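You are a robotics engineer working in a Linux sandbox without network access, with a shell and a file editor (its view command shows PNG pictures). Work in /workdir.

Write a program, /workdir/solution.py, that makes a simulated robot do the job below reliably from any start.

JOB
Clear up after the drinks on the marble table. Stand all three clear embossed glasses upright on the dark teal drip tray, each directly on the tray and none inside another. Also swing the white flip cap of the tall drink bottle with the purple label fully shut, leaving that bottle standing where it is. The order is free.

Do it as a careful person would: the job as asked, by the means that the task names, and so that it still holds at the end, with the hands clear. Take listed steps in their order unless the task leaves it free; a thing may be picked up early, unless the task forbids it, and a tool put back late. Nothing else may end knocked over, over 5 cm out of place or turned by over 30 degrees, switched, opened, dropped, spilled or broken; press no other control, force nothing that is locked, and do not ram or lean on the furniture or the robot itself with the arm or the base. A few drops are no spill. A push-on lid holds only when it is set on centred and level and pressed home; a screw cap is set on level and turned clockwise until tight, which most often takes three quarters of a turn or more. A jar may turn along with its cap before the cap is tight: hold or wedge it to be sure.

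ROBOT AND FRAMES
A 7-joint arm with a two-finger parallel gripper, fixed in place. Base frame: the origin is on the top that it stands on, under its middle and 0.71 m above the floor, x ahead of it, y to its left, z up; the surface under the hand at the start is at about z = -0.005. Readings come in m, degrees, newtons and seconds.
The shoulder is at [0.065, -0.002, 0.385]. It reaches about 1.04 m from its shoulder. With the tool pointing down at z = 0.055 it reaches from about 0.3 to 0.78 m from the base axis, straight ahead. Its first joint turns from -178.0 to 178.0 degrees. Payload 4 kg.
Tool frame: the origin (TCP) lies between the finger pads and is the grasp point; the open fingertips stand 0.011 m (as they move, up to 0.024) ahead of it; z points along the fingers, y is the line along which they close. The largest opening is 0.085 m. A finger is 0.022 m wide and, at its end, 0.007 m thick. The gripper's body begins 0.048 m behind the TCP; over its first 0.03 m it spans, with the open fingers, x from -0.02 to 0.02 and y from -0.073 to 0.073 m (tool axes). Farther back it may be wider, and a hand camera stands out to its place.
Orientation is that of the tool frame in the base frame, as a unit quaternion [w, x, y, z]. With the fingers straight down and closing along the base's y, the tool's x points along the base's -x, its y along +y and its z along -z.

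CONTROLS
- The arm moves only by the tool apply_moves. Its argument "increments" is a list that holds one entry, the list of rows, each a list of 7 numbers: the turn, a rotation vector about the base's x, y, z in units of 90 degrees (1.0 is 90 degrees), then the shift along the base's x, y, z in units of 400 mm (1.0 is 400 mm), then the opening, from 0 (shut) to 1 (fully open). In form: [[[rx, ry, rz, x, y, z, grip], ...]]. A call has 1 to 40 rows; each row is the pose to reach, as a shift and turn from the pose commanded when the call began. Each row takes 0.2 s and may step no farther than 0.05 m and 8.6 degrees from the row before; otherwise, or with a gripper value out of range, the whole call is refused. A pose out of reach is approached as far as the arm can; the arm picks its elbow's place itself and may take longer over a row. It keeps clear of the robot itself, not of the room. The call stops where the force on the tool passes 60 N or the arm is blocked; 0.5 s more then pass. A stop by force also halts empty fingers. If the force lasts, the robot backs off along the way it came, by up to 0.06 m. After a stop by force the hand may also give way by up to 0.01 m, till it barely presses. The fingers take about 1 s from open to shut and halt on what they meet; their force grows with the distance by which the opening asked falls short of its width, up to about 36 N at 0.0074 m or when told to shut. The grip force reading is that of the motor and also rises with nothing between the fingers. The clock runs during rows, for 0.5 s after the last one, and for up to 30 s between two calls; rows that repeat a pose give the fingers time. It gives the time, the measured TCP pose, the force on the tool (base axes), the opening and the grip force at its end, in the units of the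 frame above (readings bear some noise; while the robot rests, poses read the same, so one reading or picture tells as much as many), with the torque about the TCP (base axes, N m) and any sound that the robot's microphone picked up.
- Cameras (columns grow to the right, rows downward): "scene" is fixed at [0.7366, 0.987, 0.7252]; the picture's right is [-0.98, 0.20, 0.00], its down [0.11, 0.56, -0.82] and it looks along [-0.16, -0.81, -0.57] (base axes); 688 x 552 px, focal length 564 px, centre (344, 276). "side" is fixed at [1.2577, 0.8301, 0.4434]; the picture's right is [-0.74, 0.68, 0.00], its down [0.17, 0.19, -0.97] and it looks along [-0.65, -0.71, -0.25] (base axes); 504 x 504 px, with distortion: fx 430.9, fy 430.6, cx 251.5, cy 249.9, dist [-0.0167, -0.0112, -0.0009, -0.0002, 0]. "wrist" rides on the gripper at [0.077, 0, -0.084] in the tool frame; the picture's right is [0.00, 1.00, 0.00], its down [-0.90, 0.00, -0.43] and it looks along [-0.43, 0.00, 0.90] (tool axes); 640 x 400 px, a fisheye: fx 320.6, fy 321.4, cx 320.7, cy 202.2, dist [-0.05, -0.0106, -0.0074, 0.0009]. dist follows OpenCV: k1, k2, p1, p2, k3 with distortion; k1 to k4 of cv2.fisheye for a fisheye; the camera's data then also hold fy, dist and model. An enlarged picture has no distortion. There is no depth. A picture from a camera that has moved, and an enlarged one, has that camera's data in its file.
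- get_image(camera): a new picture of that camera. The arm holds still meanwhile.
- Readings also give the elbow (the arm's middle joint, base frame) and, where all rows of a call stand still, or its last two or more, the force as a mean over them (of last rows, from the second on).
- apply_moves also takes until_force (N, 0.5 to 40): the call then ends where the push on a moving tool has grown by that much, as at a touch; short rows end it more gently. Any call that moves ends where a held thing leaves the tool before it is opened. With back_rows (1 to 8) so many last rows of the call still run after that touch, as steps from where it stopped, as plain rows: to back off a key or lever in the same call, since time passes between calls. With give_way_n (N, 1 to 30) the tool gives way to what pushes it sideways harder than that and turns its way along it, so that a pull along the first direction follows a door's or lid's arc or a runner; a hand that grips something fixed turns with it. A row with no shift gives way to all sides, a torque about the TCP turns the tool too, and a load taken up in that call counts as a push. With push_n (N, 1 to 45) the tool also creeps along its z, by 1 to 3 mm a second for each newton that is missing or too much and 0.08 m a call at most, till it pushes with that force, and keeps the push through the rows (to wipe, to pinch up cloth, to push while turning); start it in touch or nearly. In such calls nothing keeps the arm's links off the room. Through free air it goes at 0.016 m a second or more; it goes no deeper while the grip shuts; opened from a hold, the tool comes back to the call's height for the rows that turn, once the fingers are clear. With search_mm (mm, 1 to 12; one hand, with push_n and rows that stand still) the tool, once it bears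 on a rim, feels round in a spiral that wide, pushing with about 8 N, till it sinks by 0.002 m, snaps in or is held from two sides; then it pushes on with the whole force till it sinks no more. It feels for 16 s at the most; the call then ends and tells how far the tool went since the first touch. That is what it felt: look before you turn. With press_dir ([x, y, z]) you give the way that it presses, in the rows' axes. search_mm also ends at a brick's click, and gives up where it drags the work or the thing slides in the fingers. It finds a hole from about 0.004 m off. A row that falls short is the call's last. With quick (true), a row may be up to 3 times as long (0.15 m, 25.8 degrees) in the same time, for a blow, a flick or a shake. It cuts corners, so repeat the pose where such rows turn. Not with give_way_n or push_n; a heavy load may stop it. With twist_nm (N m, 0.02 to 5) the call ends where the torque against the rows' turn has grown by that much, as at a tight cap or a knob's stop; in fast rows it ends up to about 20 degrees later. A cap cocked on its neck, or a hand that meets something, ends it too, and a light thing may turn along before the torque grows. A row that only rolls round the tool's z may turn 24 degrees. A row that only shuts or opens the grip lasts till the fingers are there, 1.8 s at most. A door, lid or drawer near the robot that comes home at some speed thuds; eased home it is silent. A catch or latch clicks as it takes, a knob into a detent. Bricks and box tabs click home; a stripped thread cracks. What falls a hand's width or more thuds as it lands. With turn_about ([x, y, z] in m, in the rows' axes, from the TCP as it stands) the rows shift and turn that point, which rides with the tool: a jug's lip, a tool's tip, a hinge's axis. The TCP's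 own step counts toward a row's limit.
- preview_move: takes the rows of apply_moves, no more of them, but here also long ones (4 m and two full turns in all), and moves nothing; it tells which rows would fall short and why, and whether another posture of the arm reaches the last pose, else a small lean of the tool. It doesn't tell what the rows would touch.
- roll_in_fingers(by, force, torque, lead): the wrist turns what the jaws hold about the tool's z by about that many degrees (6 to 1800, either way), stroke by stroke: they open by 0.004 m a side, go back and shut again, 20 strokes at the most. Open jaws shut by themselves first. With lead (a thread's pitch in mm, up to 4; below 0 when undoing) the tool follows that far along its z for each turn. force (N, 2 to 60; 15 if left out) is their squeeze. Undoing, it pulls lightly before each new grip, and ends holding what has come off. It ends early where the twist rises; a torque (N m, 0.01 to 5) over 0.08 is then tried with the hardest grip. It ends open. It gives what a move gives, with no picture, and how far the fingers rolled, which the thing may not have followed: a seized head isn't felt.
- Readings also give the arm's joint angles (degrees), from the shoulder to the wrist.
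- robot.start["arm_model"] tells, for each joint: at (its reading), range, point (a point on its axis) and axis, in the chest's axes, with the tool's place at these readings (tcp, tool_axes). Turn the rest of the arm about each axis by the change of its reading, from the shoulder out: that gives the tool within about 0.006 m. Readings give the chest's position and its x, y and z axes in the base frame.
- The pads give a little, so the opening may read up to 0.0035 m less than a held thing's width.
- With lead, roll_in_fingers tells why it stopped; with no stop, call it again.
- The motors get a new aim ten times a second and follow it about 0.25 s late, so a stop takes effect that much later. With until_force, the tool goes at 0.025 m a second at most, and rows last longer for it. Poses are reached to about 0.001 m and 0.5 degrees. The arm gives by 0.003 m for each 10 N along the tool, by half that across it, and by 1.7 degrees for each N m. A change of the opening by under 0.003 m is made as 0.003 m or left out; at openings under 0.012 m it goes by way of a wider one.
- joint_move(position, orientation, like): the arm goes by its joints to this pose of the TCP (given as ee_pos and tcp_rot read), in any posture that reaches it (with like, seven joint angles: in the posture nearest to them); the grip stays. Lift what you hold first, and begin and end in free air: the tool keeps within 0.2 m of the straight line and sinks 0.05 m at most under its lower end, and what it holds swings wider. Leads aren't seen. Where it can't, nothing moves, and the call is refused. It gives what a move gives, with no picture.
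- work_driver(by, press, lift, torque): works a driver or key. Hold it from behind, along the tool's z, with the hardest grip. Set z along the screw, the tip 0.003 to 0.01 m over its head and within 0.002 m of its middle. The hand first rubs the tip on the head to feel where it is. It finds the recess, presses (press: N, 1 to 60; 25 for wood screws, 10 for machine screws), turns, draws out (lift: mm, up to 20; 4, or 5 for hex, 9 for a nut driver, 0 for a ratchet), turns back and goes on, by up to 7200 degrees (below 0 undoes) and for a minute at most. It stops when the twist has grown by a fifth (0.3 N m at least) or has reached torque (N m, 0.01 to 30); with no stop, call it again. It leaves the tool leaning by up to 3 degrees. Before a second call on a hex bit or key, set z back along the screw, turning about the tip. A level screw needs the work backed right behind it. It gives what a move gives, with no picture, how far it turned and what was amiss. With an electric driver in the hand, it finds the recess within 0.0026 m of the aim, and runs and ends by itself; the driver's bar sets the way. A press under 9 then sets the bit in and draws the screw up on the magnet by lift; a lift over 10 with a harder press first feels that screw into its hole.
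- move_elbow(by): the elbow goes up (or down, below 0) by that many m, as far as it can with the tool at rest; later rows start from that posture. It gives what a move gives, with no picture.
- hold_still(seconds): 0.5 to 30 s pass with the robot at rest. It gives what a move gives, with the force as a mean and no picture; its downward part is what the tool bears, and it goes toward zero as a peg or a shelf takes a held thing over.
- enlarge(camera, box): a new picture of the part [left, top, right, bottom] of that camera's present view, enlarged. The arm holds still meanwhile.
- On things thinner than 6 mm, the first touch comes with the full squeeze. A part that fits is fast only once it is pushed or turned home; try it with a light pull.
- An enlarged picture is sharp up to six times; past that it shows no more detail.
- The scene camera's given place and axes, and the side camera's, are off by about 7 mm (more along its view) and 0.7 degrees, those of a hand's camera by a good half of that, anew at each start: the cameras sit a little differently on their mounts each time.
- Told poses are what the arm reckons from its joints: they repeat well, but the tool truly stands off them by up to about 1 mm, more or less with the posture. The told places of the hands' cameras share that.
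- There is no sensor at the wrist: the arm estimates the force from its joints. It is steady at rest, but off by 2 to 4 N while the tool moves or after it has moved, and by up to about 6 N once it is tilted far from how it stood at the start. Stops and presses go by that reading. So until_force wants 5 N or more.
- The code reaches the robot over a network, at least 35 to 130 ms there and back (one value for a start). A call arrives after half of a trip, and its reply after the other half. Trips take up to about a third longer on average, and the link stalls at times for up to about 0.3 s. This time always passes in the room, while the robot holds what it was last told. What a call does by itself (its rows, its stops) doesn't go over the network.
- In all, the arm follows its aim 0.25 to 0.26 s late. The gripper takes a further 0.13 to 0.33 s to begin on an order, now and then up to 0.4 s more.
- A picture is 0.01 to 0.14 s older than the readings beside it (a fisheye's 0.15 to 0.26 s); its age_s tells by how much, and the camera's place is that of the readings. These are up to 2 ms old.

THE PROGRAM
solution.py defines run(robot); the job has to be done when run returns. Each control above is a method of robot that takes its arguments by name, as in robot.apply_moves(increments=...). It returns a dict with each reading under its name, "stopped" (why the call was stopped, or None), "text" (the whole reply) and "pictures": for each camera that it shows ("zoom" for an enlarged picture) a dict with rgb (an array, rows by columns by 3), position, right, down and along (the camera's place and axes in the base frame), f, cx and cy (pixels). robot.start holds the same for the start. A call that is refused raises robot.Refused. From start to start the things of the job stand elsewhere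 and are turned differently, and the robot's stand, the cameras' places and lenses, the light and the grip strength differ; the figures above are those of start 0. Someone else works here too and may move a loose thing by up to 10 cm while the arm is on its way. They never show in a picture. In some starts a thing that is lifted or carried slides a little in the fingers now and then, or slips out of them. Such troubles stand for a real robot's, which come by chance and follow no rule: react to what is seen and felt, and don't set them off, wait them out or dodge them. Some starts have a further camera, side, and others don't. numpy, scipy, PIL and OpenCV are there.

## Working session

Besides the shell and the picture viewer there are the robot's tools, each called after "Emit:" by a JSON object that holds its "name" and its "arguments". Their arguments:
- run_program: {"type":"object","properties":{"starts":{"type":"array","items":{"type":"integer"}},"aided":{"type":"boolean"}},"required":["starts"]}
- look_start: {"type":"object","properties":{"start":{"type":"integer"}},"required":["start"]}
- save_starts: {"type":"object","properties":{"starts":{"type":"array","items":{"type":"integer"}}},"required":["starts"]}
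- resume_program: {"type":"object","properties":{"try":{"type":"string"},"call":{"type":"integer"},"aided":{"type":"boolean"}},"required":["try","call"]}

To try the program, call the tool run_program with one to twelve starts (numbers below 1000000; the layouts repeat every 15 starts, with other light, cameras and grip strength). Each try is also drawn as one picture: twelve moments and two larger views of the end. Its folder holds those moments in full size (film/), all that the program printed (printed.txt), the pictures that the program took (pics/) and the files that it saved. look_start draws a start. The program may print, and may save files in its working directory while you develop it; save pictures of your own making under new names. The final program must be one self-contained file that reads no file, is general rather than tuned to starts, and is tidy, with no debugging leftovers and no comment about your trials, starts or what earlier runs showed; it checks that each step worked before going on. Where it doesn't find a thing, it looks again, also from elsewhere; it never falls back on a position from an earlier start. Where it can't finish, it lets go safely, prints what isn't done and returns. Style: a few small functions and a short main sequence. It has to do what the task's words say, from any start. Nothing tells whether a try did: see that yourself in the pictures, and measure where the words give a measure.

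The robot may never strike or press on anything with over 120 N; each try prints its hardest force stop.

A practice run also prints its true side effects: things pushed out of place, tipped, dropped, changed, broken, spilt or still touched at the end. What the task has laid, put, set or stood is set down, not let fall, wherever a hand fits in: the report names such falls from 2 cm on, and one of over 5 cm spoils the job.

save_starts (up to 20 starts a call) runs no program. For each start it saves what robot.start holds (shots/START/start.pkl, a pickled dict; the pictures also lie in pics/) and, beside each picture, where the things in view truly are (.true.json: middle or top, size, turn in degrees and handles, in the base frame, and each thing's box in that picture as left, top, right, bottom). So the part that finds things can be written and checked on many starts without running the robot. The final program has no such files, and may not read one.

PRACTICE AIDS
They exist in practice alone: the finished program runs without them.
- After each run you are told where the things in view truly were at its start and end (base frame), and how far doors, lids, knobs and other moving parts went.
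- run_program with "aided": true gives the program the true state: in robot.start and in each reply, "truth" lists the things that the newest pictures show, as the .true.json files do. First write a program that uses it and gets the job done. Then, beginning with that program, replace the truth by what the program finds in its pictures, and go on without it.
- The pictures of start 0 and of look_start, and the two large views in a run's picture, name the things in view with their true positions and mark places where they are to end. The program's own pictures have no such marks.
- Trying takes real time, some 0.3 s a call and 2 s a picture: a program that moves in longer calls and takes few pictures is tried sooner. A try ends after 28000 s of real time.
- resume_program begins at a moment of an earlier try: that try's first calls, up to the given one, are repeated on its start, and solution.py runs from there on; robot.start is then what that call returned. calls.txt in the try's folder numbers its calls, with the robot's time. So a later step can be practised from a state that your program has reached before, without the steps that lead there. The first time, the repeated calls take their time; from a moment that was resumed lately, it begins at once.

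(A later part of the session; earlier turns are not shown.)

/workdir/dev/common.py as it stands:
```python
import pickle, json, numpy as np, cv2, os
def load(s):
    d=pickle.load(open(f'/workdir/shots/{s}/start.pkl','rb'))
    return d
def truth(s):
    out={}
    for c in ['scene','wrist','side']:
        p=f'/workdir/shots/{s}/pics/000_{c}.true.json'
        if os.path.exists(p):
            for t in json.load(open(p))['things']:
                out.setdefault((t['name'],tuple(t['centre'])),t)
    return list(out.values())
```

View /workdir/dev/m_scene0.jpg

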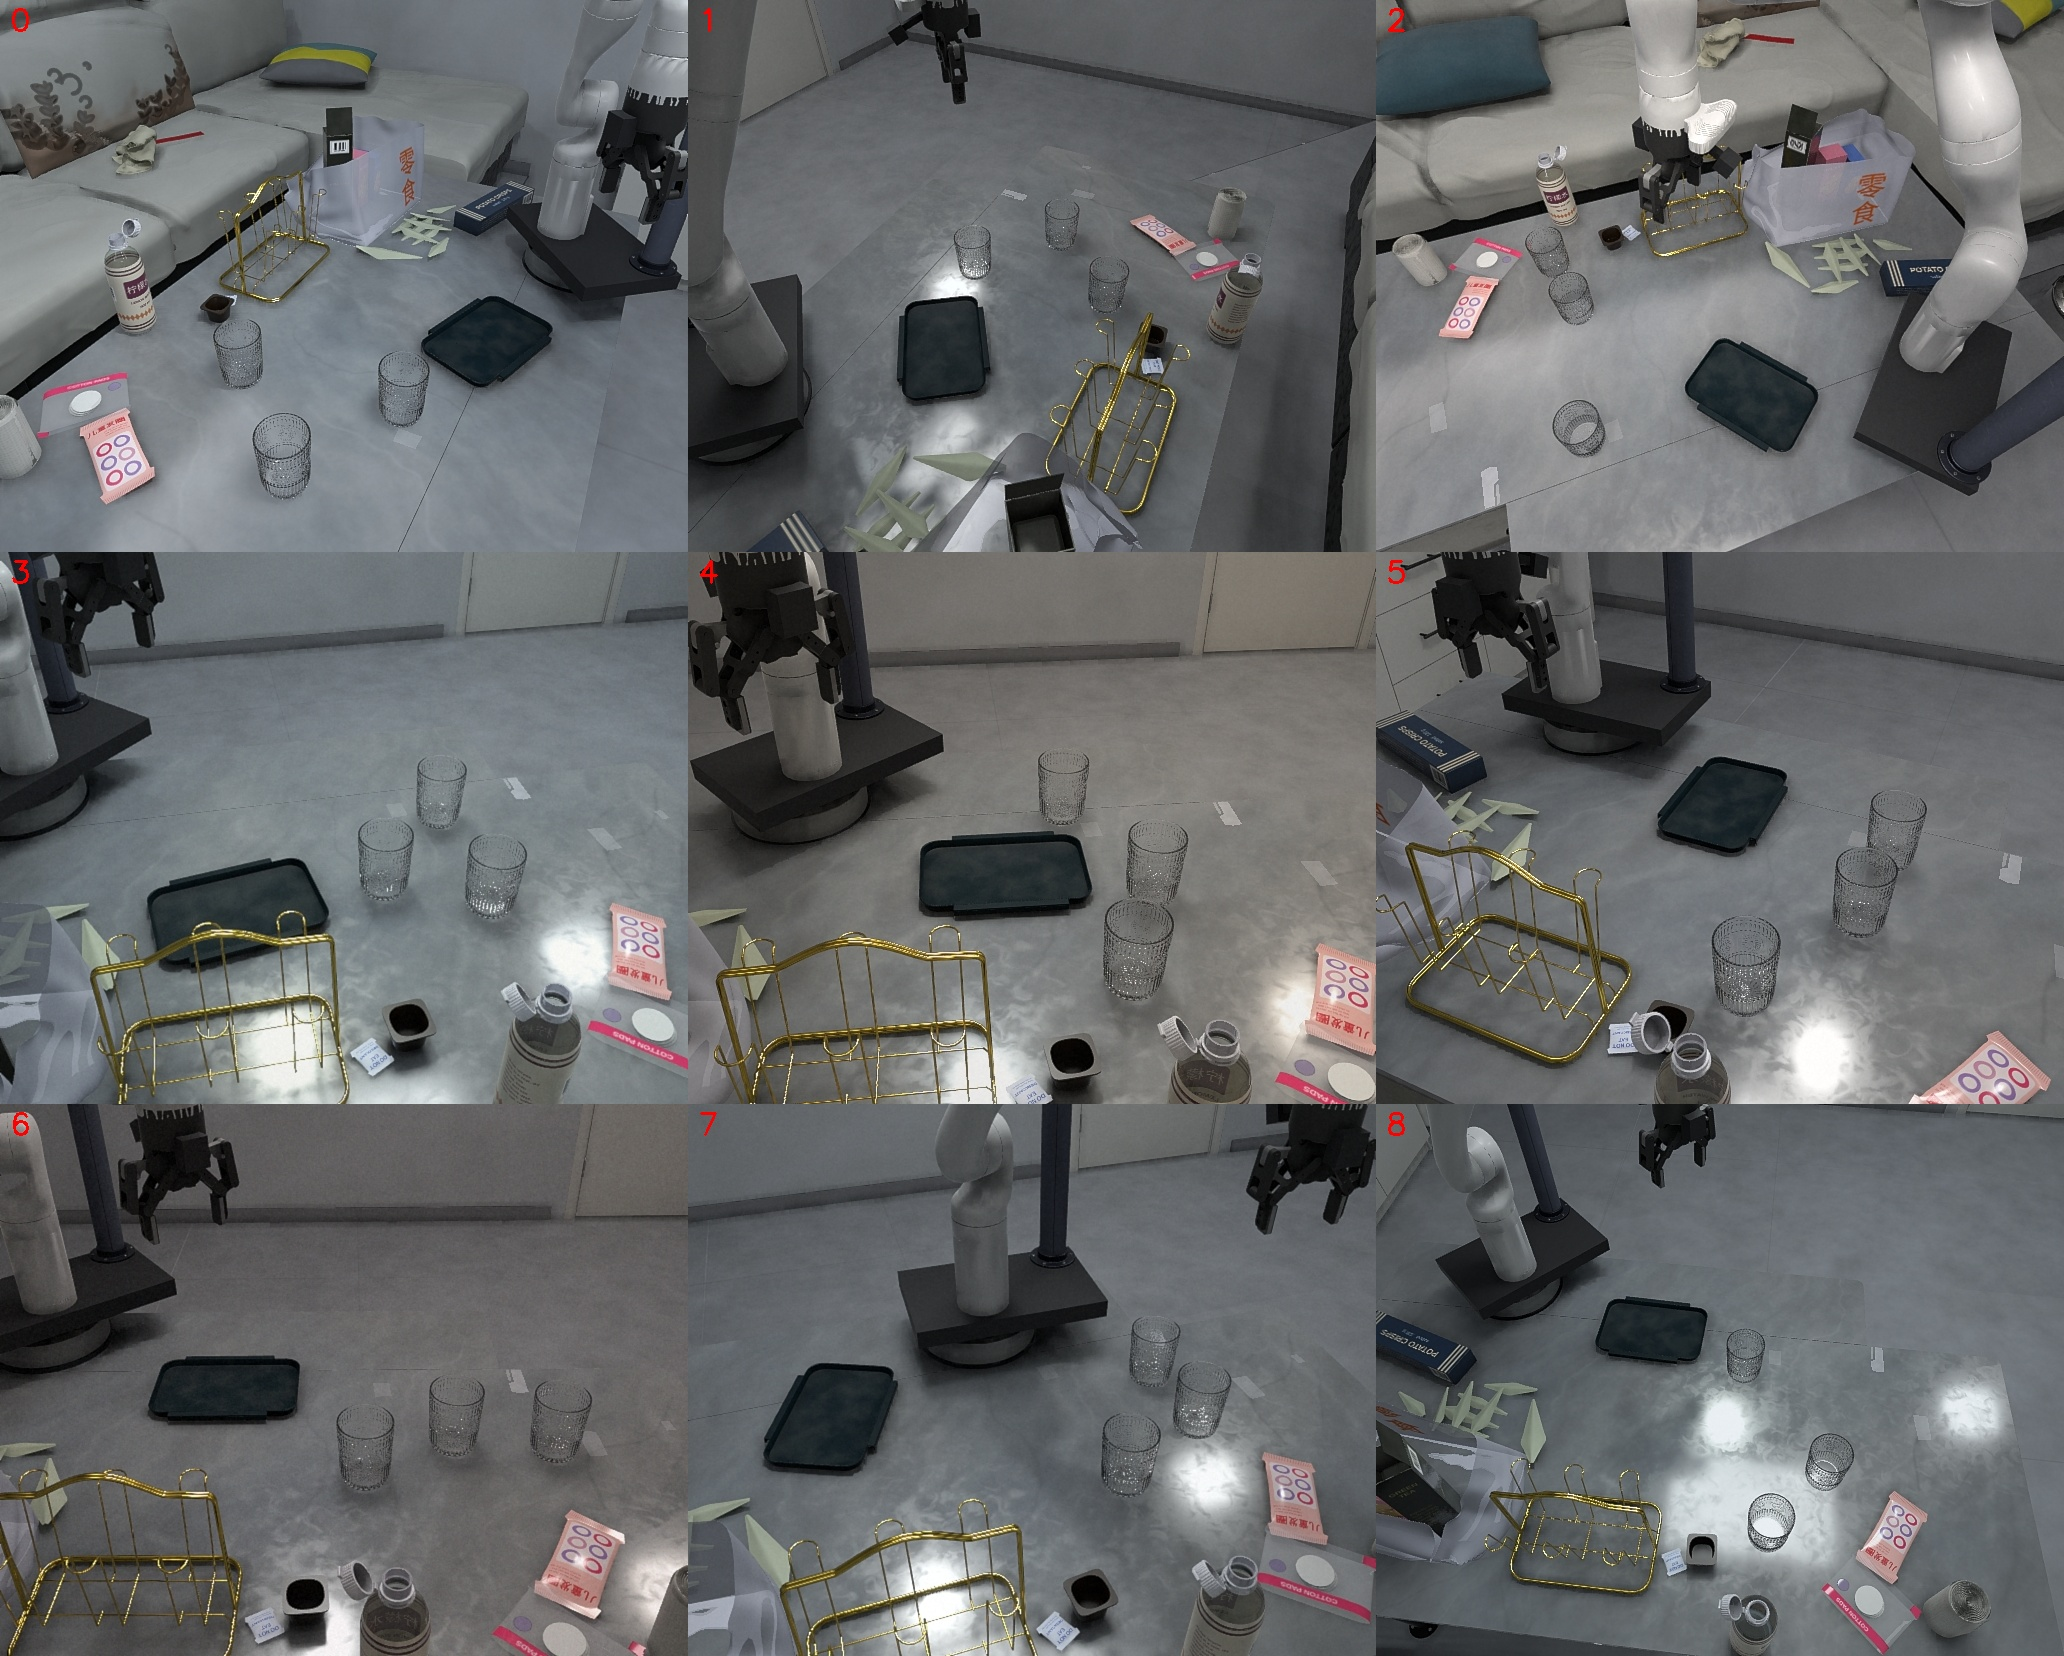

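View /workdir/dev/m_scene1.jpg

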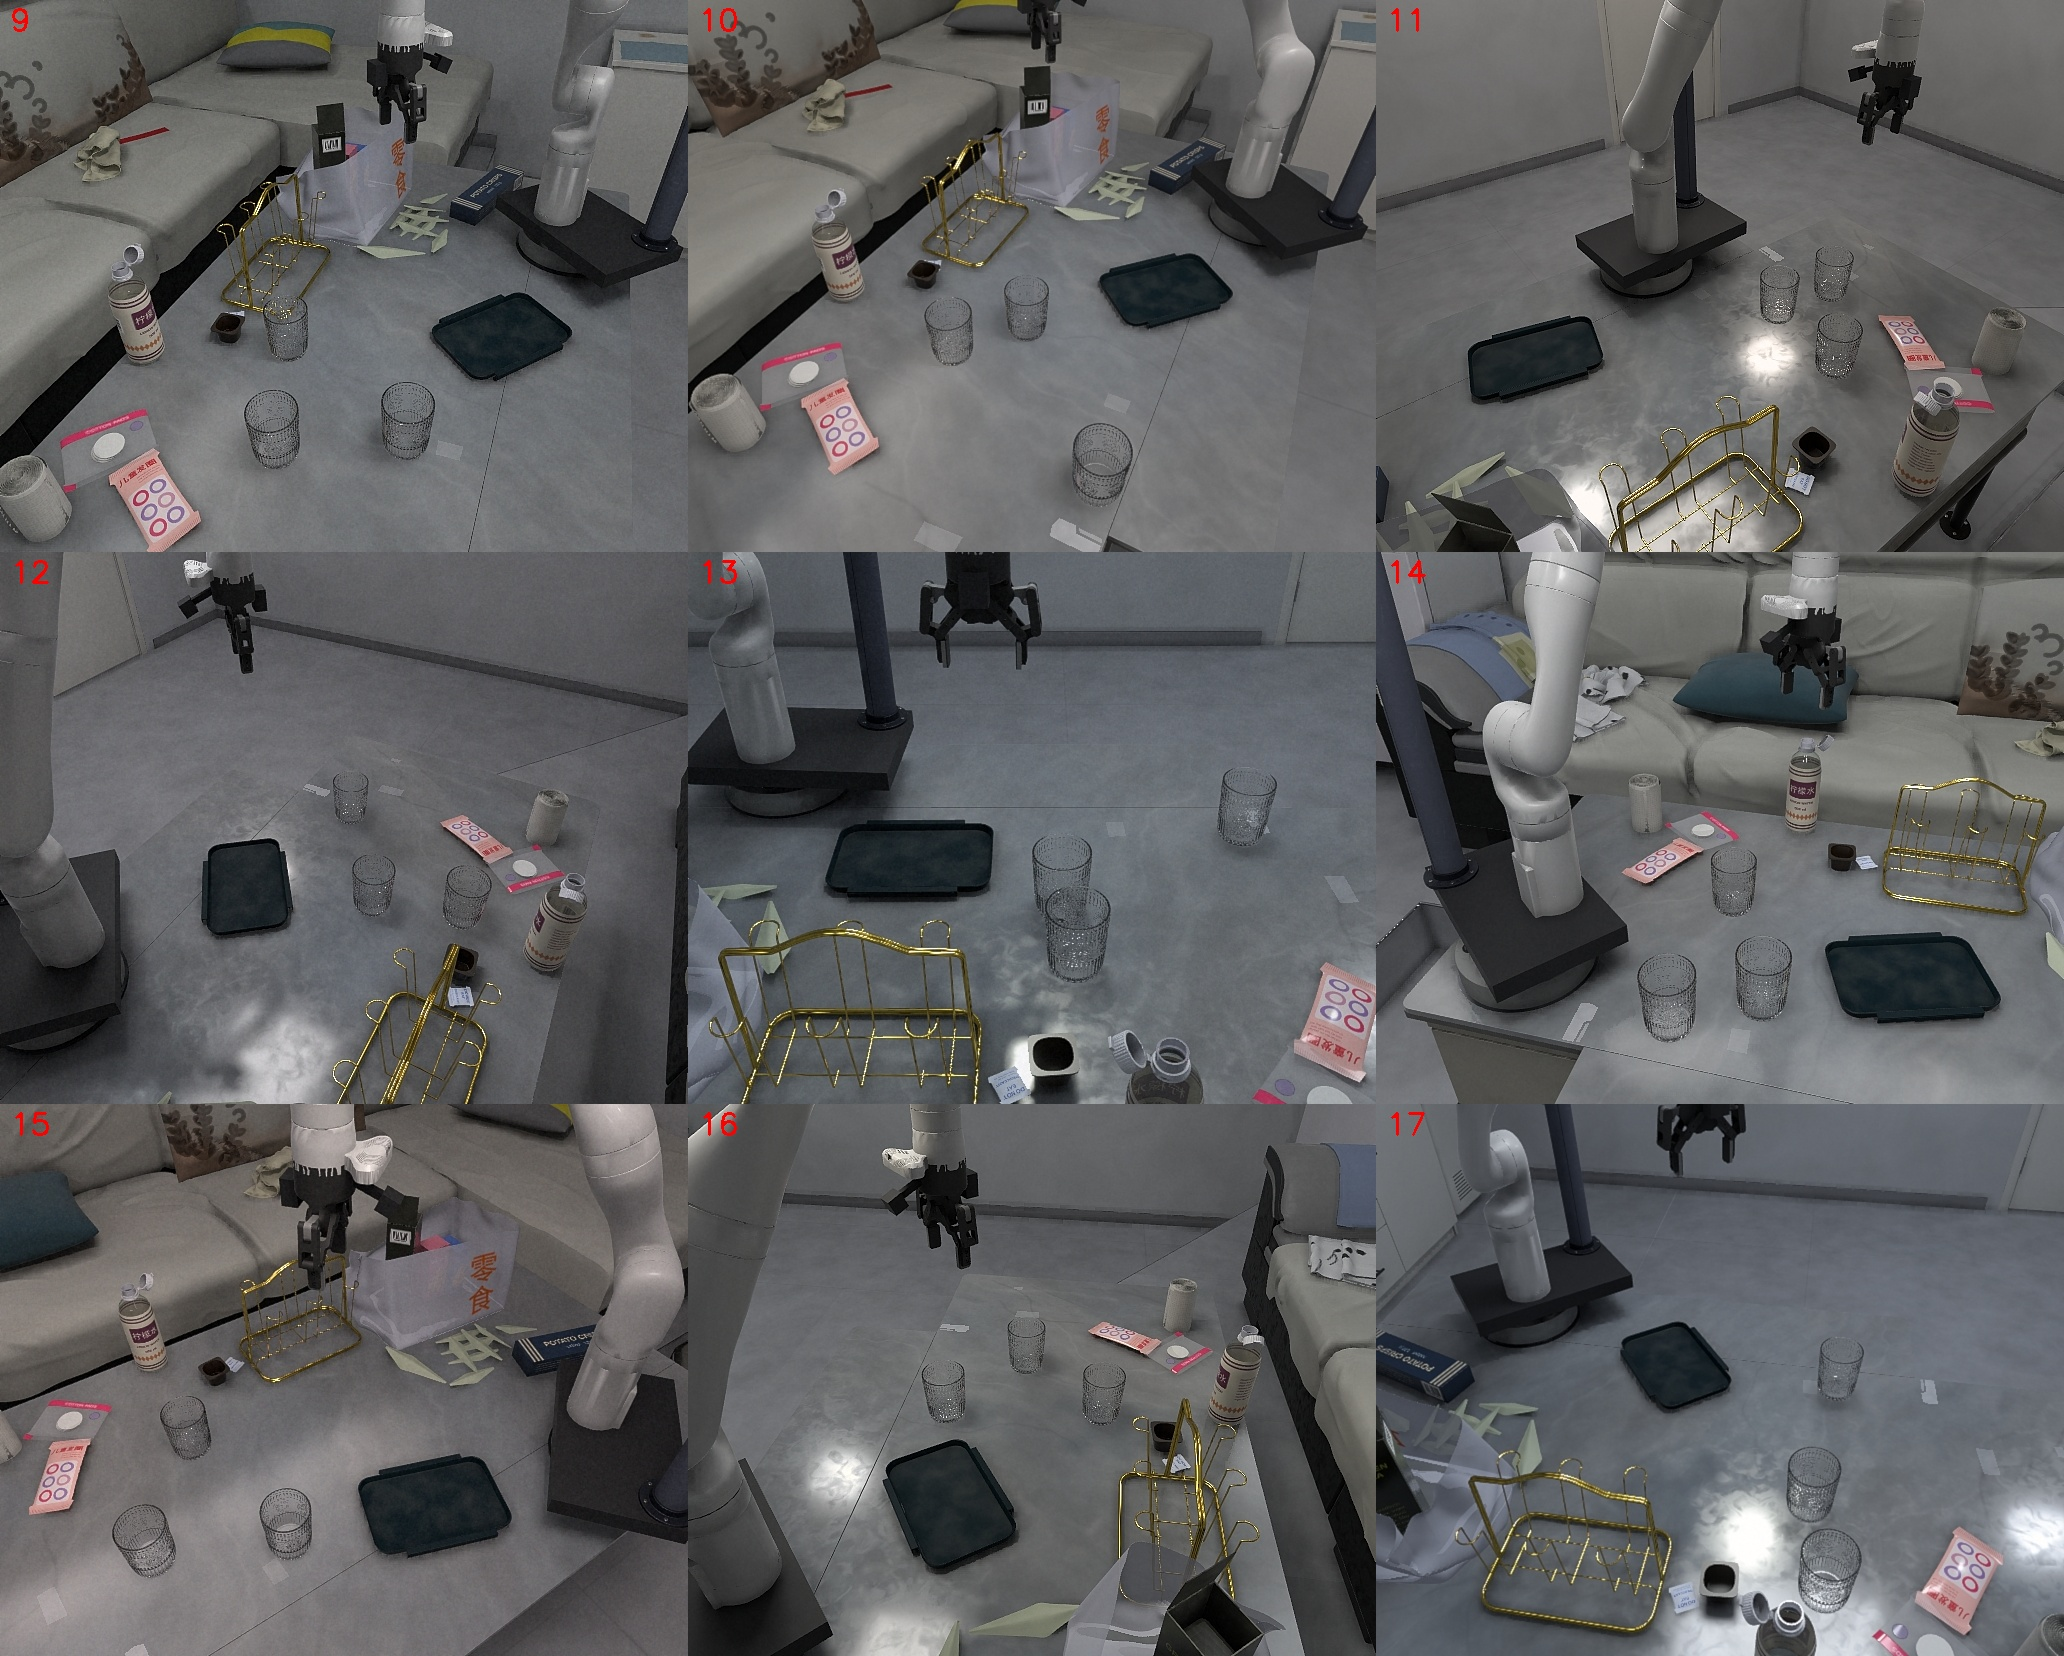

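View /workdir/dev/m_wrist0.jpg

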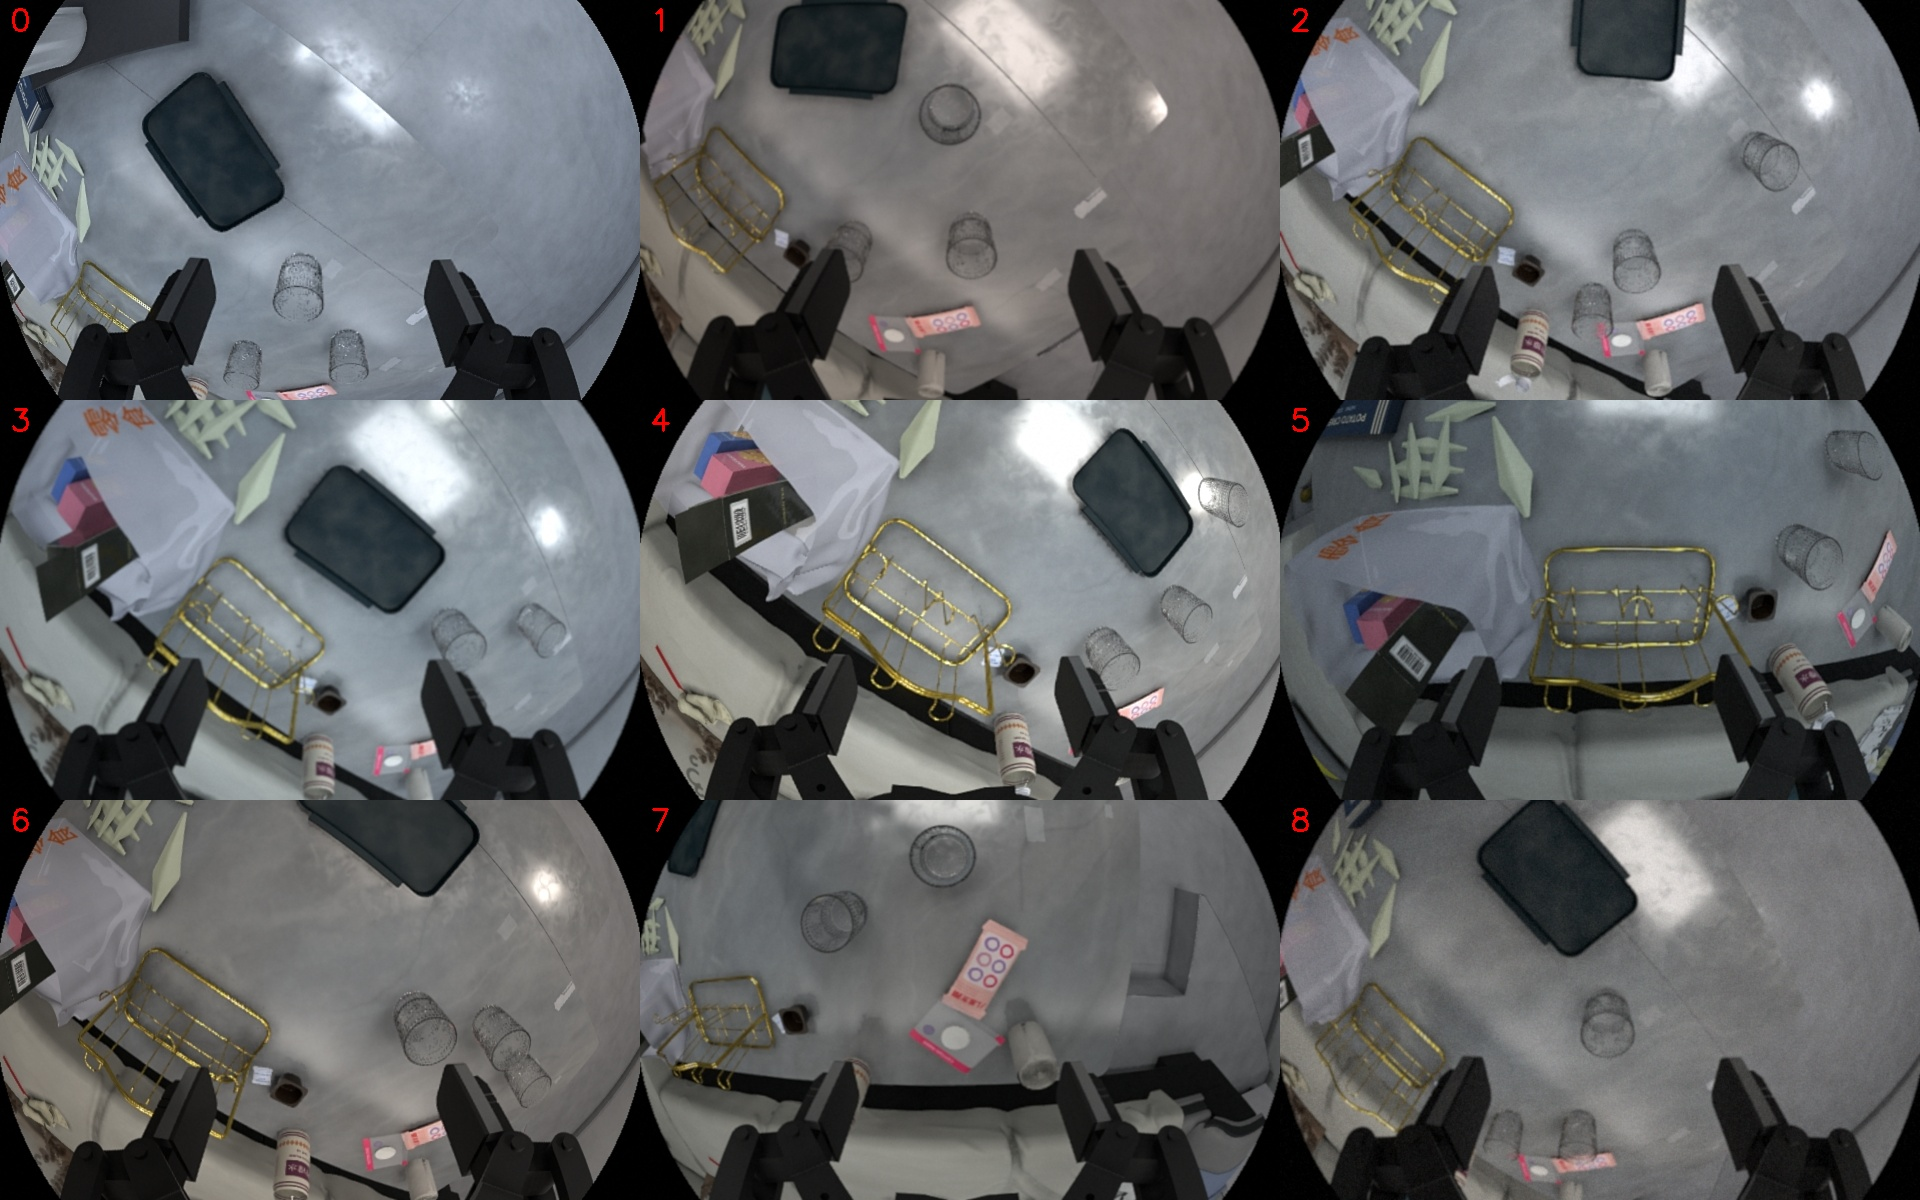

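View /workdir/dev/m_side0.jpg

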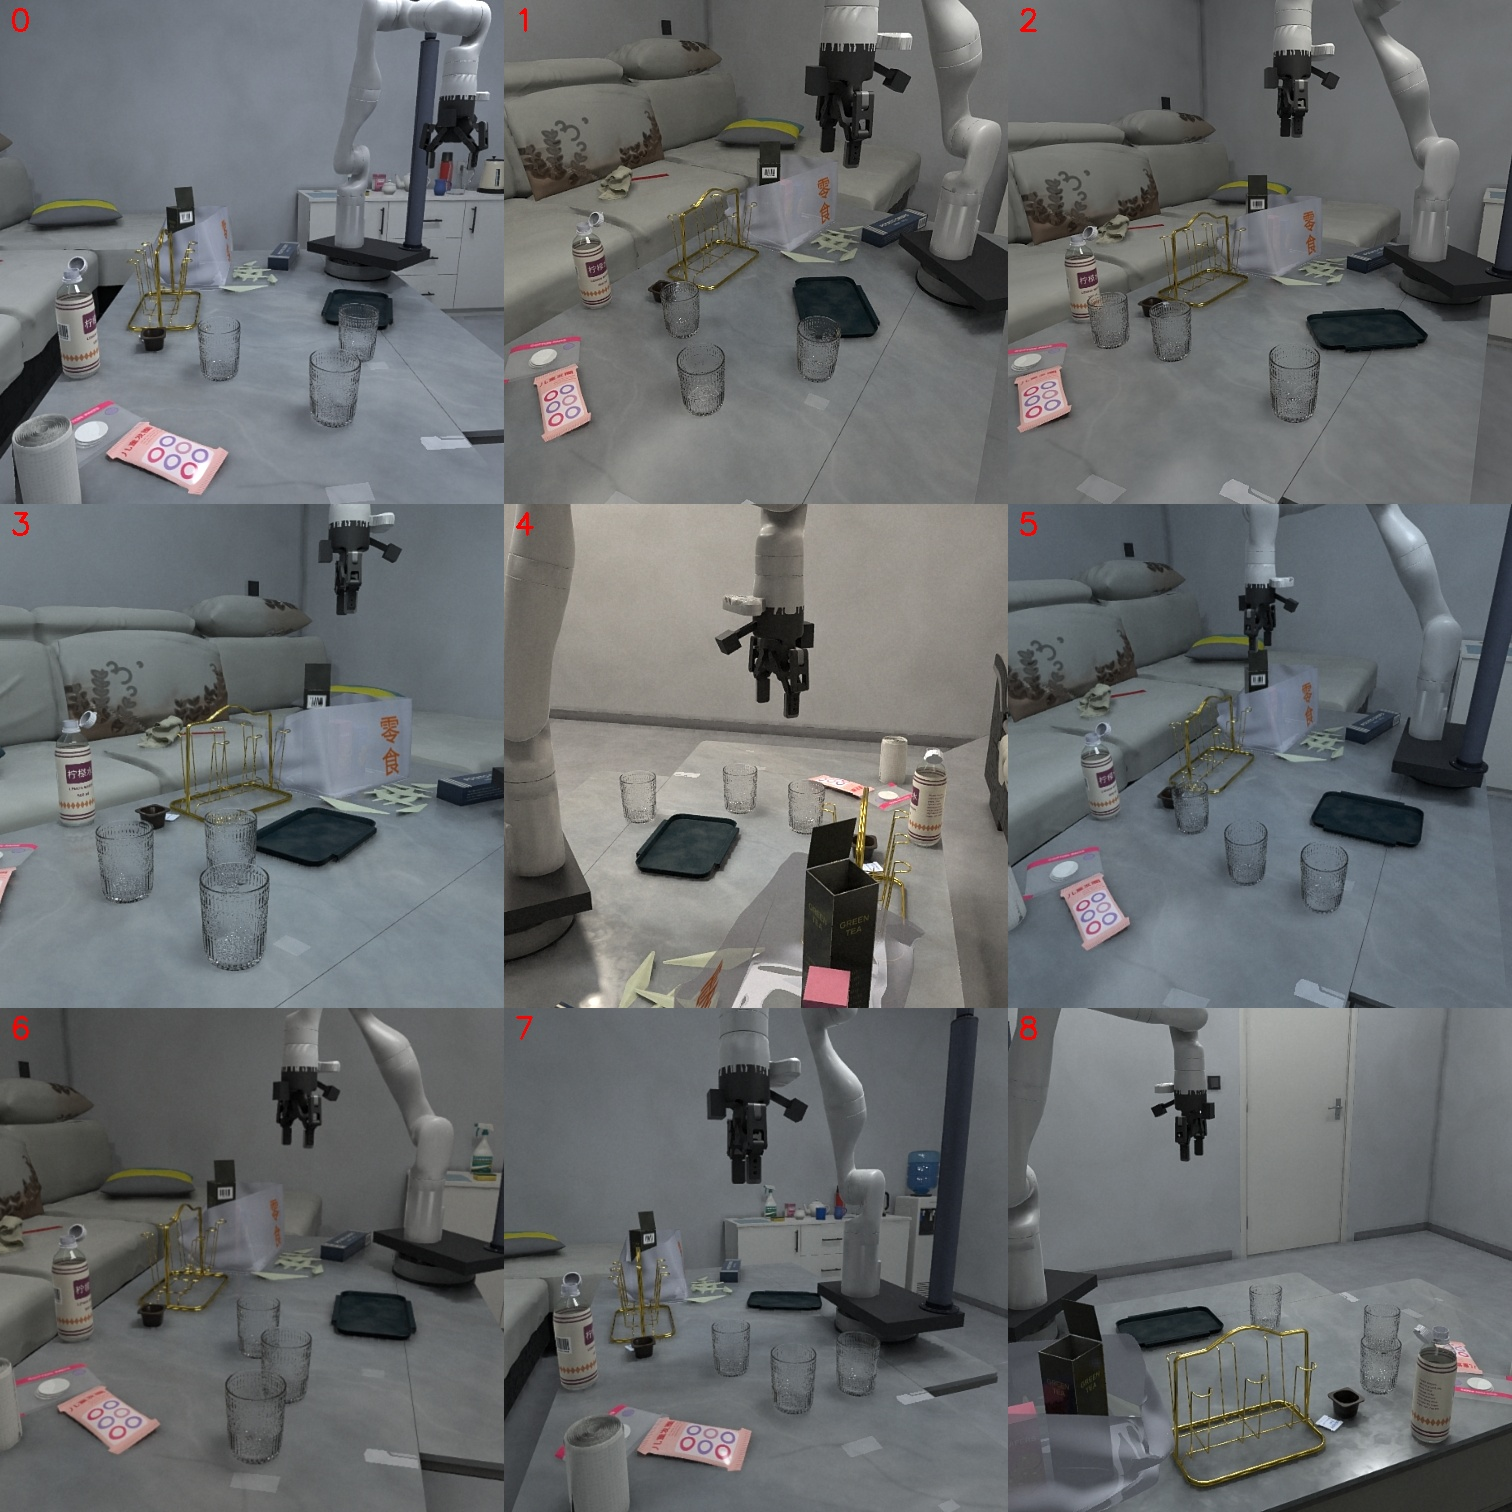

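```bash
cd /workdir; python3 -c "
import sys; sys.path.insert(0,'dev')
from common import *
for s in range(20):
    d=load(s); w=d['pictures']['wrist']
    from scipy.spatial.transform import Rotation as Ro
    R=Ro.from_quat(d['tcp_rot'],scalar_first=True).as_matrix()
    print(s,d['joint angles'],np.round(R.T@(w['position']-d['ee_pos']),4),np.round(R.T@w['along'],3),w['cx'],w['cy'],w['dist'], d['pictures']['scene'].get('model'),d['pictures']['scene']['rgb'].shape,d['pictures']['side'].get('model'))
"
cat > dev/lib0.py <<'E'
import numpy as np, cv2, pickle
from scipy.spatial.transform import Rotation as Ro
AX=np.array([0.06,0.0])
def frame(yaw,tilt):
    return Ro.from_euler('ZY',[yaw,-tilt])*Ro.from_euler('x',np.pi)
def azim(p): return np.arctan2(p[1]-AX[1],p[0]-AX[0])
def wrap(a): return (a+np.pi)%(2*np.pi)-np.pi
def u(a): return np.array([np.cos(a),np.sin(a),0])
Z=np.array([0,0,1.])
def project(pic,P):
    P=np.asarray(P,float)-pic['position']
    x,y,z=P@pic['right'],P@pic['down'],P@pic['along']
    if pic.get('model')=='fisheye':
        r=np.hypot(x,y)+1e-12; t=np.arctan2(r,z); k=pic['dist']
        s=t*(1+k[0]*t**2+k[1]*t**4+k[2]*t**6+k[3]*t**8)/r
    else: s=1/z
    return np.stack([pic['cx']+pic['f']*x*s,pic['cy']+pic.get('fy',pic['f'])*y*s],-1)
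class Arm:
    def __init__(s,robot):
        s.r=robot; s.last=robot.start; s.grip=min(1,robot.start['finger_gap']/0.085); s.truth={}; s.log=[]
        s.note(robot.start)
    def note(s,r):
        if 'ee_pos' in r: s.last=r
        if r.get('truth'): s.tr=r['truth']
        return r
    @property
    def p(s): return np.array(s.last['ee_pos'])
    @property
    def R(s): return Ro.from_quat(s.last['tcp_rot'],scalar_first=True)
    def show(s,tag=''):
        l=s.last
        print(tag,'t',l['time_s'],l['ee_pos'],'F',l['wrist_force'],'T',l['torque'],'gap',l['finger_gap'],l['grip_force'],'q',l['joint angles'],l['stopped'],l.get('sound'))
    def path(s,poses,grip=None,step=0.04,**kw):
        if grip is not None: s.grip=grip
        rows=[]; p0,R0=s.p,s.R
        for p,R in poses:
            p=np.array(p,float); w=(R*R0.inv()).as_rotvec()
            n=int(max(1,np.ceil(np.linalg.norm(p-p0)/step),np.ceil(np.linalg.norm(w)/np.radians(7))))
            rows+=[(p0+(p-p0)*k/n,Ro.from_rotvec(w*k/n)*R0) for k in range(1,n+1)]
            p0,R0=p,R
        for i in range(0,len(rows),40):
            inc=[[*map(float,(R*s.R.inv()).as_rotvec()/(np.pi/2)),*map(float,(p-s.p)/0.4),float(s.grip)] for p,R in rows[i:i+40]]
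            r=s.note(s.r.apply_moves(increments=[inc],**kw))
            if r['stopped']: break
        return r
    def go(s,p,R=None,**kw): return s.path([(p,s.R if R is None else R)],**kw)
    def jaws(s,gap): return s.go(s.p,grip=gap/0.085)
    def unwind(s):
        j7=np.radians(s.last['joint angles'][6]); p=s.p; p[2]=0.45
        return s.path([(p,Ro.from_rotvec([0,0,-j7*k/2])*s.R) for k in (1,2)])
    def pic(s,cam='wrist',tag=''):
        r=s.note(s.r.get_image(camera=cam)); s.log.append((tag,r)); return r['pictures'][cam]
    def zoom(s,cam,pic,P,half,tag=''):
        c=project(pic,P); h,w=pic['rgb'].shape[:2]
        box=[max(0,c[0]-half),max(0,c[1]-half),min(w,c[0]+half),min(h,c[1]+half)]
        try: r=s.note(s.r.enlarge(camera=cam,box=[int(b) for b in box]))
        except s.r.Refused as e: print('refused',e); return None
        s.log.append((tag,r)); return r['pictures']['zoom']
    def view(s,P,yaw,tilt,dist):
        R=frame(yaw,tilt); d=R.apply([-0.25,0,0.968])
        return s.go(np.array(P)-d*dist-R.apply([0.077,0,-0.084]),R)
    def save(s): pickle.dump(s.log,open('log.pkl','wb'))
def things(tr,name):
    if isinstance(tr,dict): tr=tr['things']
    return [t for t in tr if t['name']==name]
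E
cat > dev/e1.py <<'E'
def run(robot):
    a=Arm(robot); print(robot.start['truth'])
    cap=things(a.tr,'bottle flip cap')[0]; gl=things(a.tr,'embossed glass'); tray=things(a.tr,'drip tray')[0]
    P=np.array(cap['pivot'])
    for c in ('scene','side'):
        a.zoom(c,robot.start['pictures'][c],P,35)
        a.zoom(c,robot.start['pictures'][c],gl[1]['centre'],55)
    r=a.unwind(); print(r['text'], list(r), list(r['pictures']))
    for tilt,dist,dy in ((15,0.25,0),(15,0.17,0),(60,0.2,0),(90,0.2,0.3)):
        a.view(P,azim(P)+dy,np.radians(tilt),dist); a.show()
        w=a.pic(); z=a.zoom('wrist',w,P,80)
    print({k:v for k,v in z.items() if k!='rgb'},z['rgb'].shape, a.log[-1][1]['text'])
    a.go(a.p+Z*0.15)
    for P in (gl[2]['centre'],tray['centre']):
        a.view(P,azim(P),np.radians(15),0.32); a.show()
        w=a.pic(); z=a.zoom('wrist',w,P,130)
    a.save()
E
cat dev/lib0.py dev/e1.py > solution.py
```

```text
0 [64.6, 17.9, -0.8, 87.8, 0.2, 74.3, 114.6] [ 0.0775 -0.0008 -0.0856] [-0.431  0.001  0.902] 320.7 202.2 [-0.05   -0.0106 -0.0074  0.0009] None (552, 688, 3) radial
1 [12.7, 27.3, -27.6, 68.3, 12.3, 87.1, 141.7] [ 0.0771 -0.0008 -0.0859] [-0.433  0.     0.902] 320.7 202.2 [-0.05   -0.0106 -0.0074  0.0009] None (552, 688, 3) radial
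2 [-5.7, 27.5, -43.1, 70.2, 18.4, 88.9, 145.6] [ 0.077  -0.0007 -0.0863] [-0.429 -0.002  0.903] 320.7 202.2 [-0.05   -0.0106 -0.0074  0.0009] None (552, 688, 3) radial
3 [7.2, 13.1, 26.2, 89.7, -5.9, 78.6, -160.3] [ 0.0769 -0.0007 -0.0861] [-0.429  0.001  0.903] 320.7 202.2 [-0.05   -0.0106 -0.0074  0.0009] None (552, 688, 3) radial
4 [-5.6, 15.1, 31.0, 92.4, -8.0, 74.7, -142.3] [ 0.0767 -0.0011 -0.0861] [-0.43   0.     0.903] 320.7 202.2 [-0.05   -0.0106 -0.0074  0.0009] None (552, 688, 3) radial
5 [7.4, 28.7, -32.8, 80.5, 15.6, 75.3, 139.1] [ 0.0771 -0.0011 -0.0861] [-0.432  0.001  0.902] 320.7 202.2 [-0.05   -0.0106 -0.0074  0.0009] None (552, 688, 3) radial
6 [-24.3, 30.7, -54.3, 83.4, 25.1, 78.6, 148.8] [ 0.0772 -0.0012 -0.0859] [-0.429 -0.001  0.903] 320.7 202.2 [-0.05   -0.0106 -0.0074  0.0009] None (552, 688, 3) radial
7 [31.8, 26.3, -9.0, 72.3, 4.0, 81.6, 139.5] [ 0.0773 -0.001  -0.086 ] [-0.43   0.     0.903] 320.7 202.2 [-0.05   -0.0106 -0.0074  0.0009] None (552, 688, 3) radial
8 [17.3, 15.5, -23.8, 85.5, 6.3, 80.5, 138.5] [ 0.0775 -0.0009 -0.086 ] [-0.429 -0.001  0.903] 320.7 202.2 [-0.05   -0.0106 -0.0074  0.0009] None (552, 688, 3) radial
9 [41.6, 21.7, 64.3, 97.1, -20.3, 74.1, -153.2] [ 0.0773 -0.0009 -0.0859] [-0.432 -0.001  0.902] 320.7 202.2 [-0.05   -0.0106 -0.0074  0.0009] None (552, 688, 3) radial
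10 [-20.0, 27.8, 25.3, 79.4, -11.8, 75.3, -134.1] [ 0.0772 -0.0012 -0.0861] [-0.431  0.001  0.902] 320.7 202.2 [-0.05   -0.0106 -0.0074  0.0009] None (552, 688, 3) radial
11 [47.7, 24.7, -6.6, 85.1, 2.9, 70.3, 125.2] [ 0.0773 -0.0012 -0.0859] [-0.431 -0.     0.902] 320.7 202.2 [-0.05   -0.0106 -0.0074  0.0009] None (552, 688, 3) radial
12 [39.2, 26.5, -3.6, 72.5, 1.6, 81.1, 137.3] [ 0.0773 -0.0012 -0.0861] [-0.429  0.     0.903] 320.7 202.2 [-0.05   -0.0106 -0.0074  0.0009] None (552, 688, 3) radial
13 [61.3, 19.7, -5.8, 92.4, 2.1, 68.0, 112.4] [ 0.077  -0.001  -0.0859] [-0.43  -0.001  0.903] 320.7 202.2 [-0.05   -0.0106 -0.0074  0.0009] None (552, 688, 3) radial
14 [20.7, 27.3, 48.6, 85.2, -20.7, 76.7, -150.5] [ 0.077  -0.0013 -0.086 ] [-0.428  0.002  0.903] 320.7 202.2 [-0.05   -0.0106 -0.0074  0.0009] None (552, 688, 3) radial
15 [-1.1, 27.5, -41.9, 67.8, 17.9, 91.1, 142.8] [ 0.076  -0.0008 -0.0836] [-0.431 -0.     0.902] 320.7 202.2 [-0.05   -0.0106 -0.0074  0.0009] None (552, 688, 3) radial
16 [0.1, 31.2, -38.0, 79.3, 19.2, 75.9, 141.4] [ 0.0772 -0.0012 -0.0859] [-0.431  0.002  0.902] 320.7 202.2 [-0.05   -0.0106 -0.0074  0.0009] None (552, 688, 3) radial
17 [20.2, 15.2, -23.0, 83.6, 6.1, 82.4, 136.6] [ 0.0771 -0.0011 -0.0859] [-0.429  0.001  0.903] 320.7 202.2 [-0.05   -0.0106 -0.0074  0.0009] None (552, 688, 3) radial
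18 [1.9, 14.0, 29.5, 91.1, -7.1, 76.7, -151.5] [ 0.0772 -0.0009 -0.0859] [-0.432 -0.     0.902] 320.7 202.2 [-0.05   -0.0106 -0.0074  0.0009] None (552, 688, 3) radial
19 [0.9, 15.9, -36.2, 96.0, 9.8, 71.3, 140.7] [ 0.0775 -0.0011 -0.086 ] [-0.429  0.003  0.903] 320.7 202.2 [-0.05   -0.0106 -0.0074  0.0009] None (552, 688, 3) radial
```

Emit:
{"name": "run_program", "arguments": {"starts": [14], "aided": true}}

```text
start 14: the program ran to its end; ended at 20 s after 24 calls; force stops 0; side effects: none; picture: runs/002_start14/film.png
truly, at the start (base frame, m): embossed glass middle [0.114, -0.255, 0.052], turned -81.0 degrees; drip tray middle [0.471, -0.408, 0.007], turned -33.0 degrees; embossed glass middle [0.247, -0.307, 0.052], turned 106.0 degrees; embossed glass middle [0.359, -0.093, 0.052], turned -70.0 degrees; bottle flip cap middle [0.673, 0.001, 0.21], turned to 128.0 degrees (shut 0.0, open 150.0); drink bottle middle [0.647, 0.033, 0.106], turned -50.0 degrees; empty cake cup middle [0.611, -0.125, 0.018], turned -45.0 degrees; desiccant sachet middle [0.658, -0.15, 0.004]; cotton pad middle [0.456, 0.14, 0.01], turned -94.0 degrees; cotton pad bag middle [0.457, 0.142, 0.008]; cotton pad middle [0.456, 0.142, 0.007], turned -94.0 degrees; cotton pad middle [0.456, 0.146, 0.003], turned -94.0 degrees; glass rack middle [0.748, -0.292, 0.114], turned -50.0 degrees
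truly, at the end (base frame, m): embossed glass middle [0.114, -0.255, 0.052], turned -81.0 degrees; drip tray middle [0.471, -0.408, 0.007], turned -33.0 degrees; embossed glass middle [0.247, -0.307, 0.052], turned 106.0 degrees; embossed glass middle [0.359, -0.093, 0.052], turned -70.0 degrees; bottle flip cap middle [0.673, 0.001, 0.21], turned to 128.0 degrees (shut 0.0, open 150.0); glass rack middle [0.748, -0.292, 0.114], turned -50.0 degrees; empty cake cup middle [0.611, -0.125, 0.018], turned -45.0 degrees; desiccant sachet middle [0.658, -0.15, 0.004]; folded paper middle [0.693, -0.561, 0.006], its own corners [[0.651, -0.631, 0.0], [0.727, -0.556, 0.0], [0.684, -0.527, 0.0], [0.646, -0.628, 0.0]], 100% lying open
truly, parts that move: bottle flip cap turns from 0 (shut) to 150 (open) degrees: 128 at the start, 128 to 128 on the way, 128 at the end
 1, 'foot_top_z': [0.008, 0.013]}, {'name': 'cotton pad bag', 'centre': [0.457, 0.142, 0.008], 'corners': [[0.507, 0.21, 0.006], [0.403, 0.216, 0.008], [0.398, 0.072, 0.018], [0.502, 0.069, 0.009]], 'top_z': 0.018}, {'name': 'cotton pad', 'centre': [0.456, 0.142, 0.007], 'size': [0.05, 0.05, 0.004], 'yaw': -94.0, 'tilt': 1, 'foot_top_z': [0.005, 0.009]}, {'name': 'cotton pad', 'centre': [0.456, 0.146, 0.003], 'size': [0.05, 0.05, 0.004], 'yaw': -94.0, 'tilt': 1, 'foot_top_z': [0.001, 0.005]}, {'name': 'glass rack', 'centre': [0.748, -0.292, 0.114], 'size': [0.262, 0.171, 0.229], 'yaw': -50.0, 'tilt': 0, 'foot_top_z': [0.0, 0.229], 'handles': [[0.748, -0.292, 0.225]]}]
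time_s: 5.3
ee_pos: [0.5163, -0.0829, 0.4503]
tcp_rot: [0.001, 0.967, -0.254, -0.002]
wrist_force: [0.8, -1.3, -0.9]
torque: [0.0, 0.17, -0.12]
finger_gap: 0.0853
grip_force: 0.1
joint angles: [0.2, 21.1, 16.5, 72.6, -5.8, 87.3, -13.9]
elbow: [0.2129, -0.005, 0.7771]
joints allow a turn about the tool's z of: [200.0, -200.0]
chest position: [0.0001, -0.0, 0.3849]
chest axes: [[1.0, 0.0, 0.0], [0.0, 1.0, 0.0], [0.0, 0.0, 1.0]] ['stopped', 'text', 'time_s', 'ee_pos', 'tcp_rot', 'wrist_force', 'torque', 'finger_gap', 'grip_force', 'joint angles', 'elbow', "joints allow a turn about the tool's z of", 'chest position', 'chest axes', 'truth', 'pictures'] []
 t 6.9 [0.605, 0.0158, 0.3491] F [0.7, -0.7, -0.9] T [0.12, -0.03, 0.03] gap 0.0853 0.0 q [6.3, 24.4, 7.1, 88.1, -4.1, 52.8, 3.4] None None
 t 8.2 [0.6059, 0.0156, 0.2681] F [0.3, -0.7, 0.2] T [0.09, 0.27, 0.26] gap 0.0853 0.0 q [5.4, 29.8, 6.0, 95.8, -5.3, 39.5, 4.6] None None
 t 11.1 [0.5567, 0.0137, 0.235] F [-0.6, -0.2, 0.9] T [-0.09, 0.26, 0.47] gap 0.0853 0.0 q [-11.2, 38.2, -16.6, 144.8, -7.0, -58.4, 12.3] None None
 t 12.1 [0.5568, 0.0135, 0.2349] F [-0.4, -0.3, 0.8] T [-0.09, 0.34, 0.27] gap 0.0853 0.2 q [-16.4, 40.5, -23.8, 145.1, -9.9, -61.1, 17.6] None None
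{'position': array([0.5274, 0.014 , 0.3461]), 'right': array([ 0.0334, -0.9994,  0.0034]), 'down': array([-0.8561, -0.0304, -0.516 ]), 'along': array([ 0.5158,  0.0143, -0.8566]), 'f': 1148.7, 'cx': 318.6, 'cy': 574.6, 'age_s': 0.245} (640, 640, 3) 3.58 times; it has an f, cx and cy of its own
 t 16.4 [0.3056, -0.0762, 0.2703] F [0.3, -0.5, 0.1] T [-0.02, -0.01, 0.09] gap 0.0853 0.1 q [-27.9, -4.0, -8.9, 142.3, -3.1, 27.0, 4.2] None None
 t 19.6 [0.4324, -0.3687, 0.2268] F [0.5, -1.4, -0.1] T [0.07, 0.13, 0.23] gap 0.0853 0.0 q [-40.2, 31.2, 6.7, 103.1, -7.0, 31.1, 6.5] None None
```

```bash
cd /workdir; ls runs/002_start14 runs/002_start14/pics; cat runs/002_start14/calls.txt | cut -c1-200; cat > dev/mont.py <<'E'
import sys,cv2,numpy as np,os
def mont(ims,out,cols=4,w=480,labels=None):
    hs=max(int(i.shape[0]*w/i.shape[1]) for i in ims)
    t=[]
    for k,i in enumerate(ims):
        if i.ndim==2: i=cv2.cvtColor(i,cv2.COLOR_GRAY2BGR)
        r=cv2.resize(i,(w,int(i.shape[0]*w/i.shape[1])),interpolation=cv2.INTER_AREA if w<i.shape[1] else cv2.INTER_CUBIC); c=np.zeros((hs,w,3),np.uint8); c[:r.shape[0]]=r
        if labels: cv2.putText(c,str(labels[k]),(4,16),0,0.5,(0,255,255),1)
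        t.append(c)
    while len(t)%cols: t.append(t[0]*0)
    cv2.imwrite(out,np.vstack([np.hstack(t[i:i+cols]) for i in range(0,len(t),cols)]))
if __name__=='__main__':
    fs=sys.argv[3:]
    mont([cv2.imread(f) for f in fs],'/workdir/dev/m.jpg',int(sys.argv[1]),int(sys.argv[2]),[f.replace('runs/','').replace('/pics','')[:-4] for f in fs])
E
python3 dev/mont.py 4 480 runs/002_start14/pics/*zoom.png
```

```text
runs/002_start14:
calls.txt
film
film.png
log.pkl
pics
printed.txt
solution.py

runs/002_start14/pics:
000_scene.json
000_scene.png
000_side.json
000_side.png
000_wrist.json
000_wrist.png
001_zoom.json
001_zoom.png
002_zoom.json
002_zoom.png
003_zoom.json
003_zoom.png
004_zoom.json
004_zoom.png
008_wrist.json
008_wrist.png
009_zoom.json
009_zoom.png
011_wrist.json
011_wrist.png
012_zoom.json
012_zoom.png
015_wrist.json
015_wrist.png
016_zoom.json
016_zoom.png
018_wrist.json
018_wrist.png
019_zoom.json
019_zoom.png
023_wrist.json
023_wrist.png
024_zoom.json
024_zoom.png
026_wrist.json
026_wrist.png
027_zoom.json
027_zoom.png
1 0.1 s enlarge
2 0.2 s enlarge
3 0.2 s enlarge
4 0.3 s enlarge
5 5.3 s apply_moves
6 6.9 s apply_moves
7 7.0 s get_image
8 7.0 s enlarge
9 8.2 s apply_moves
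10 8.3 s get_image
11 8.4 s enlarge
12 11.1 s apply_moves
13 11.1 s get_image
14 11.2 s enlarge
15 12.1 s apply_moves
16 12.1 s get_image
17 12.2 s enlarge
18 13.8 s apply_moves
19 16.4 s apply_moves
20 16.4 s get_image
21 16.5 s enlarge
22 19.6 s apply_moves
23 19.7 s get_image
24 19.8 s enlarge
```

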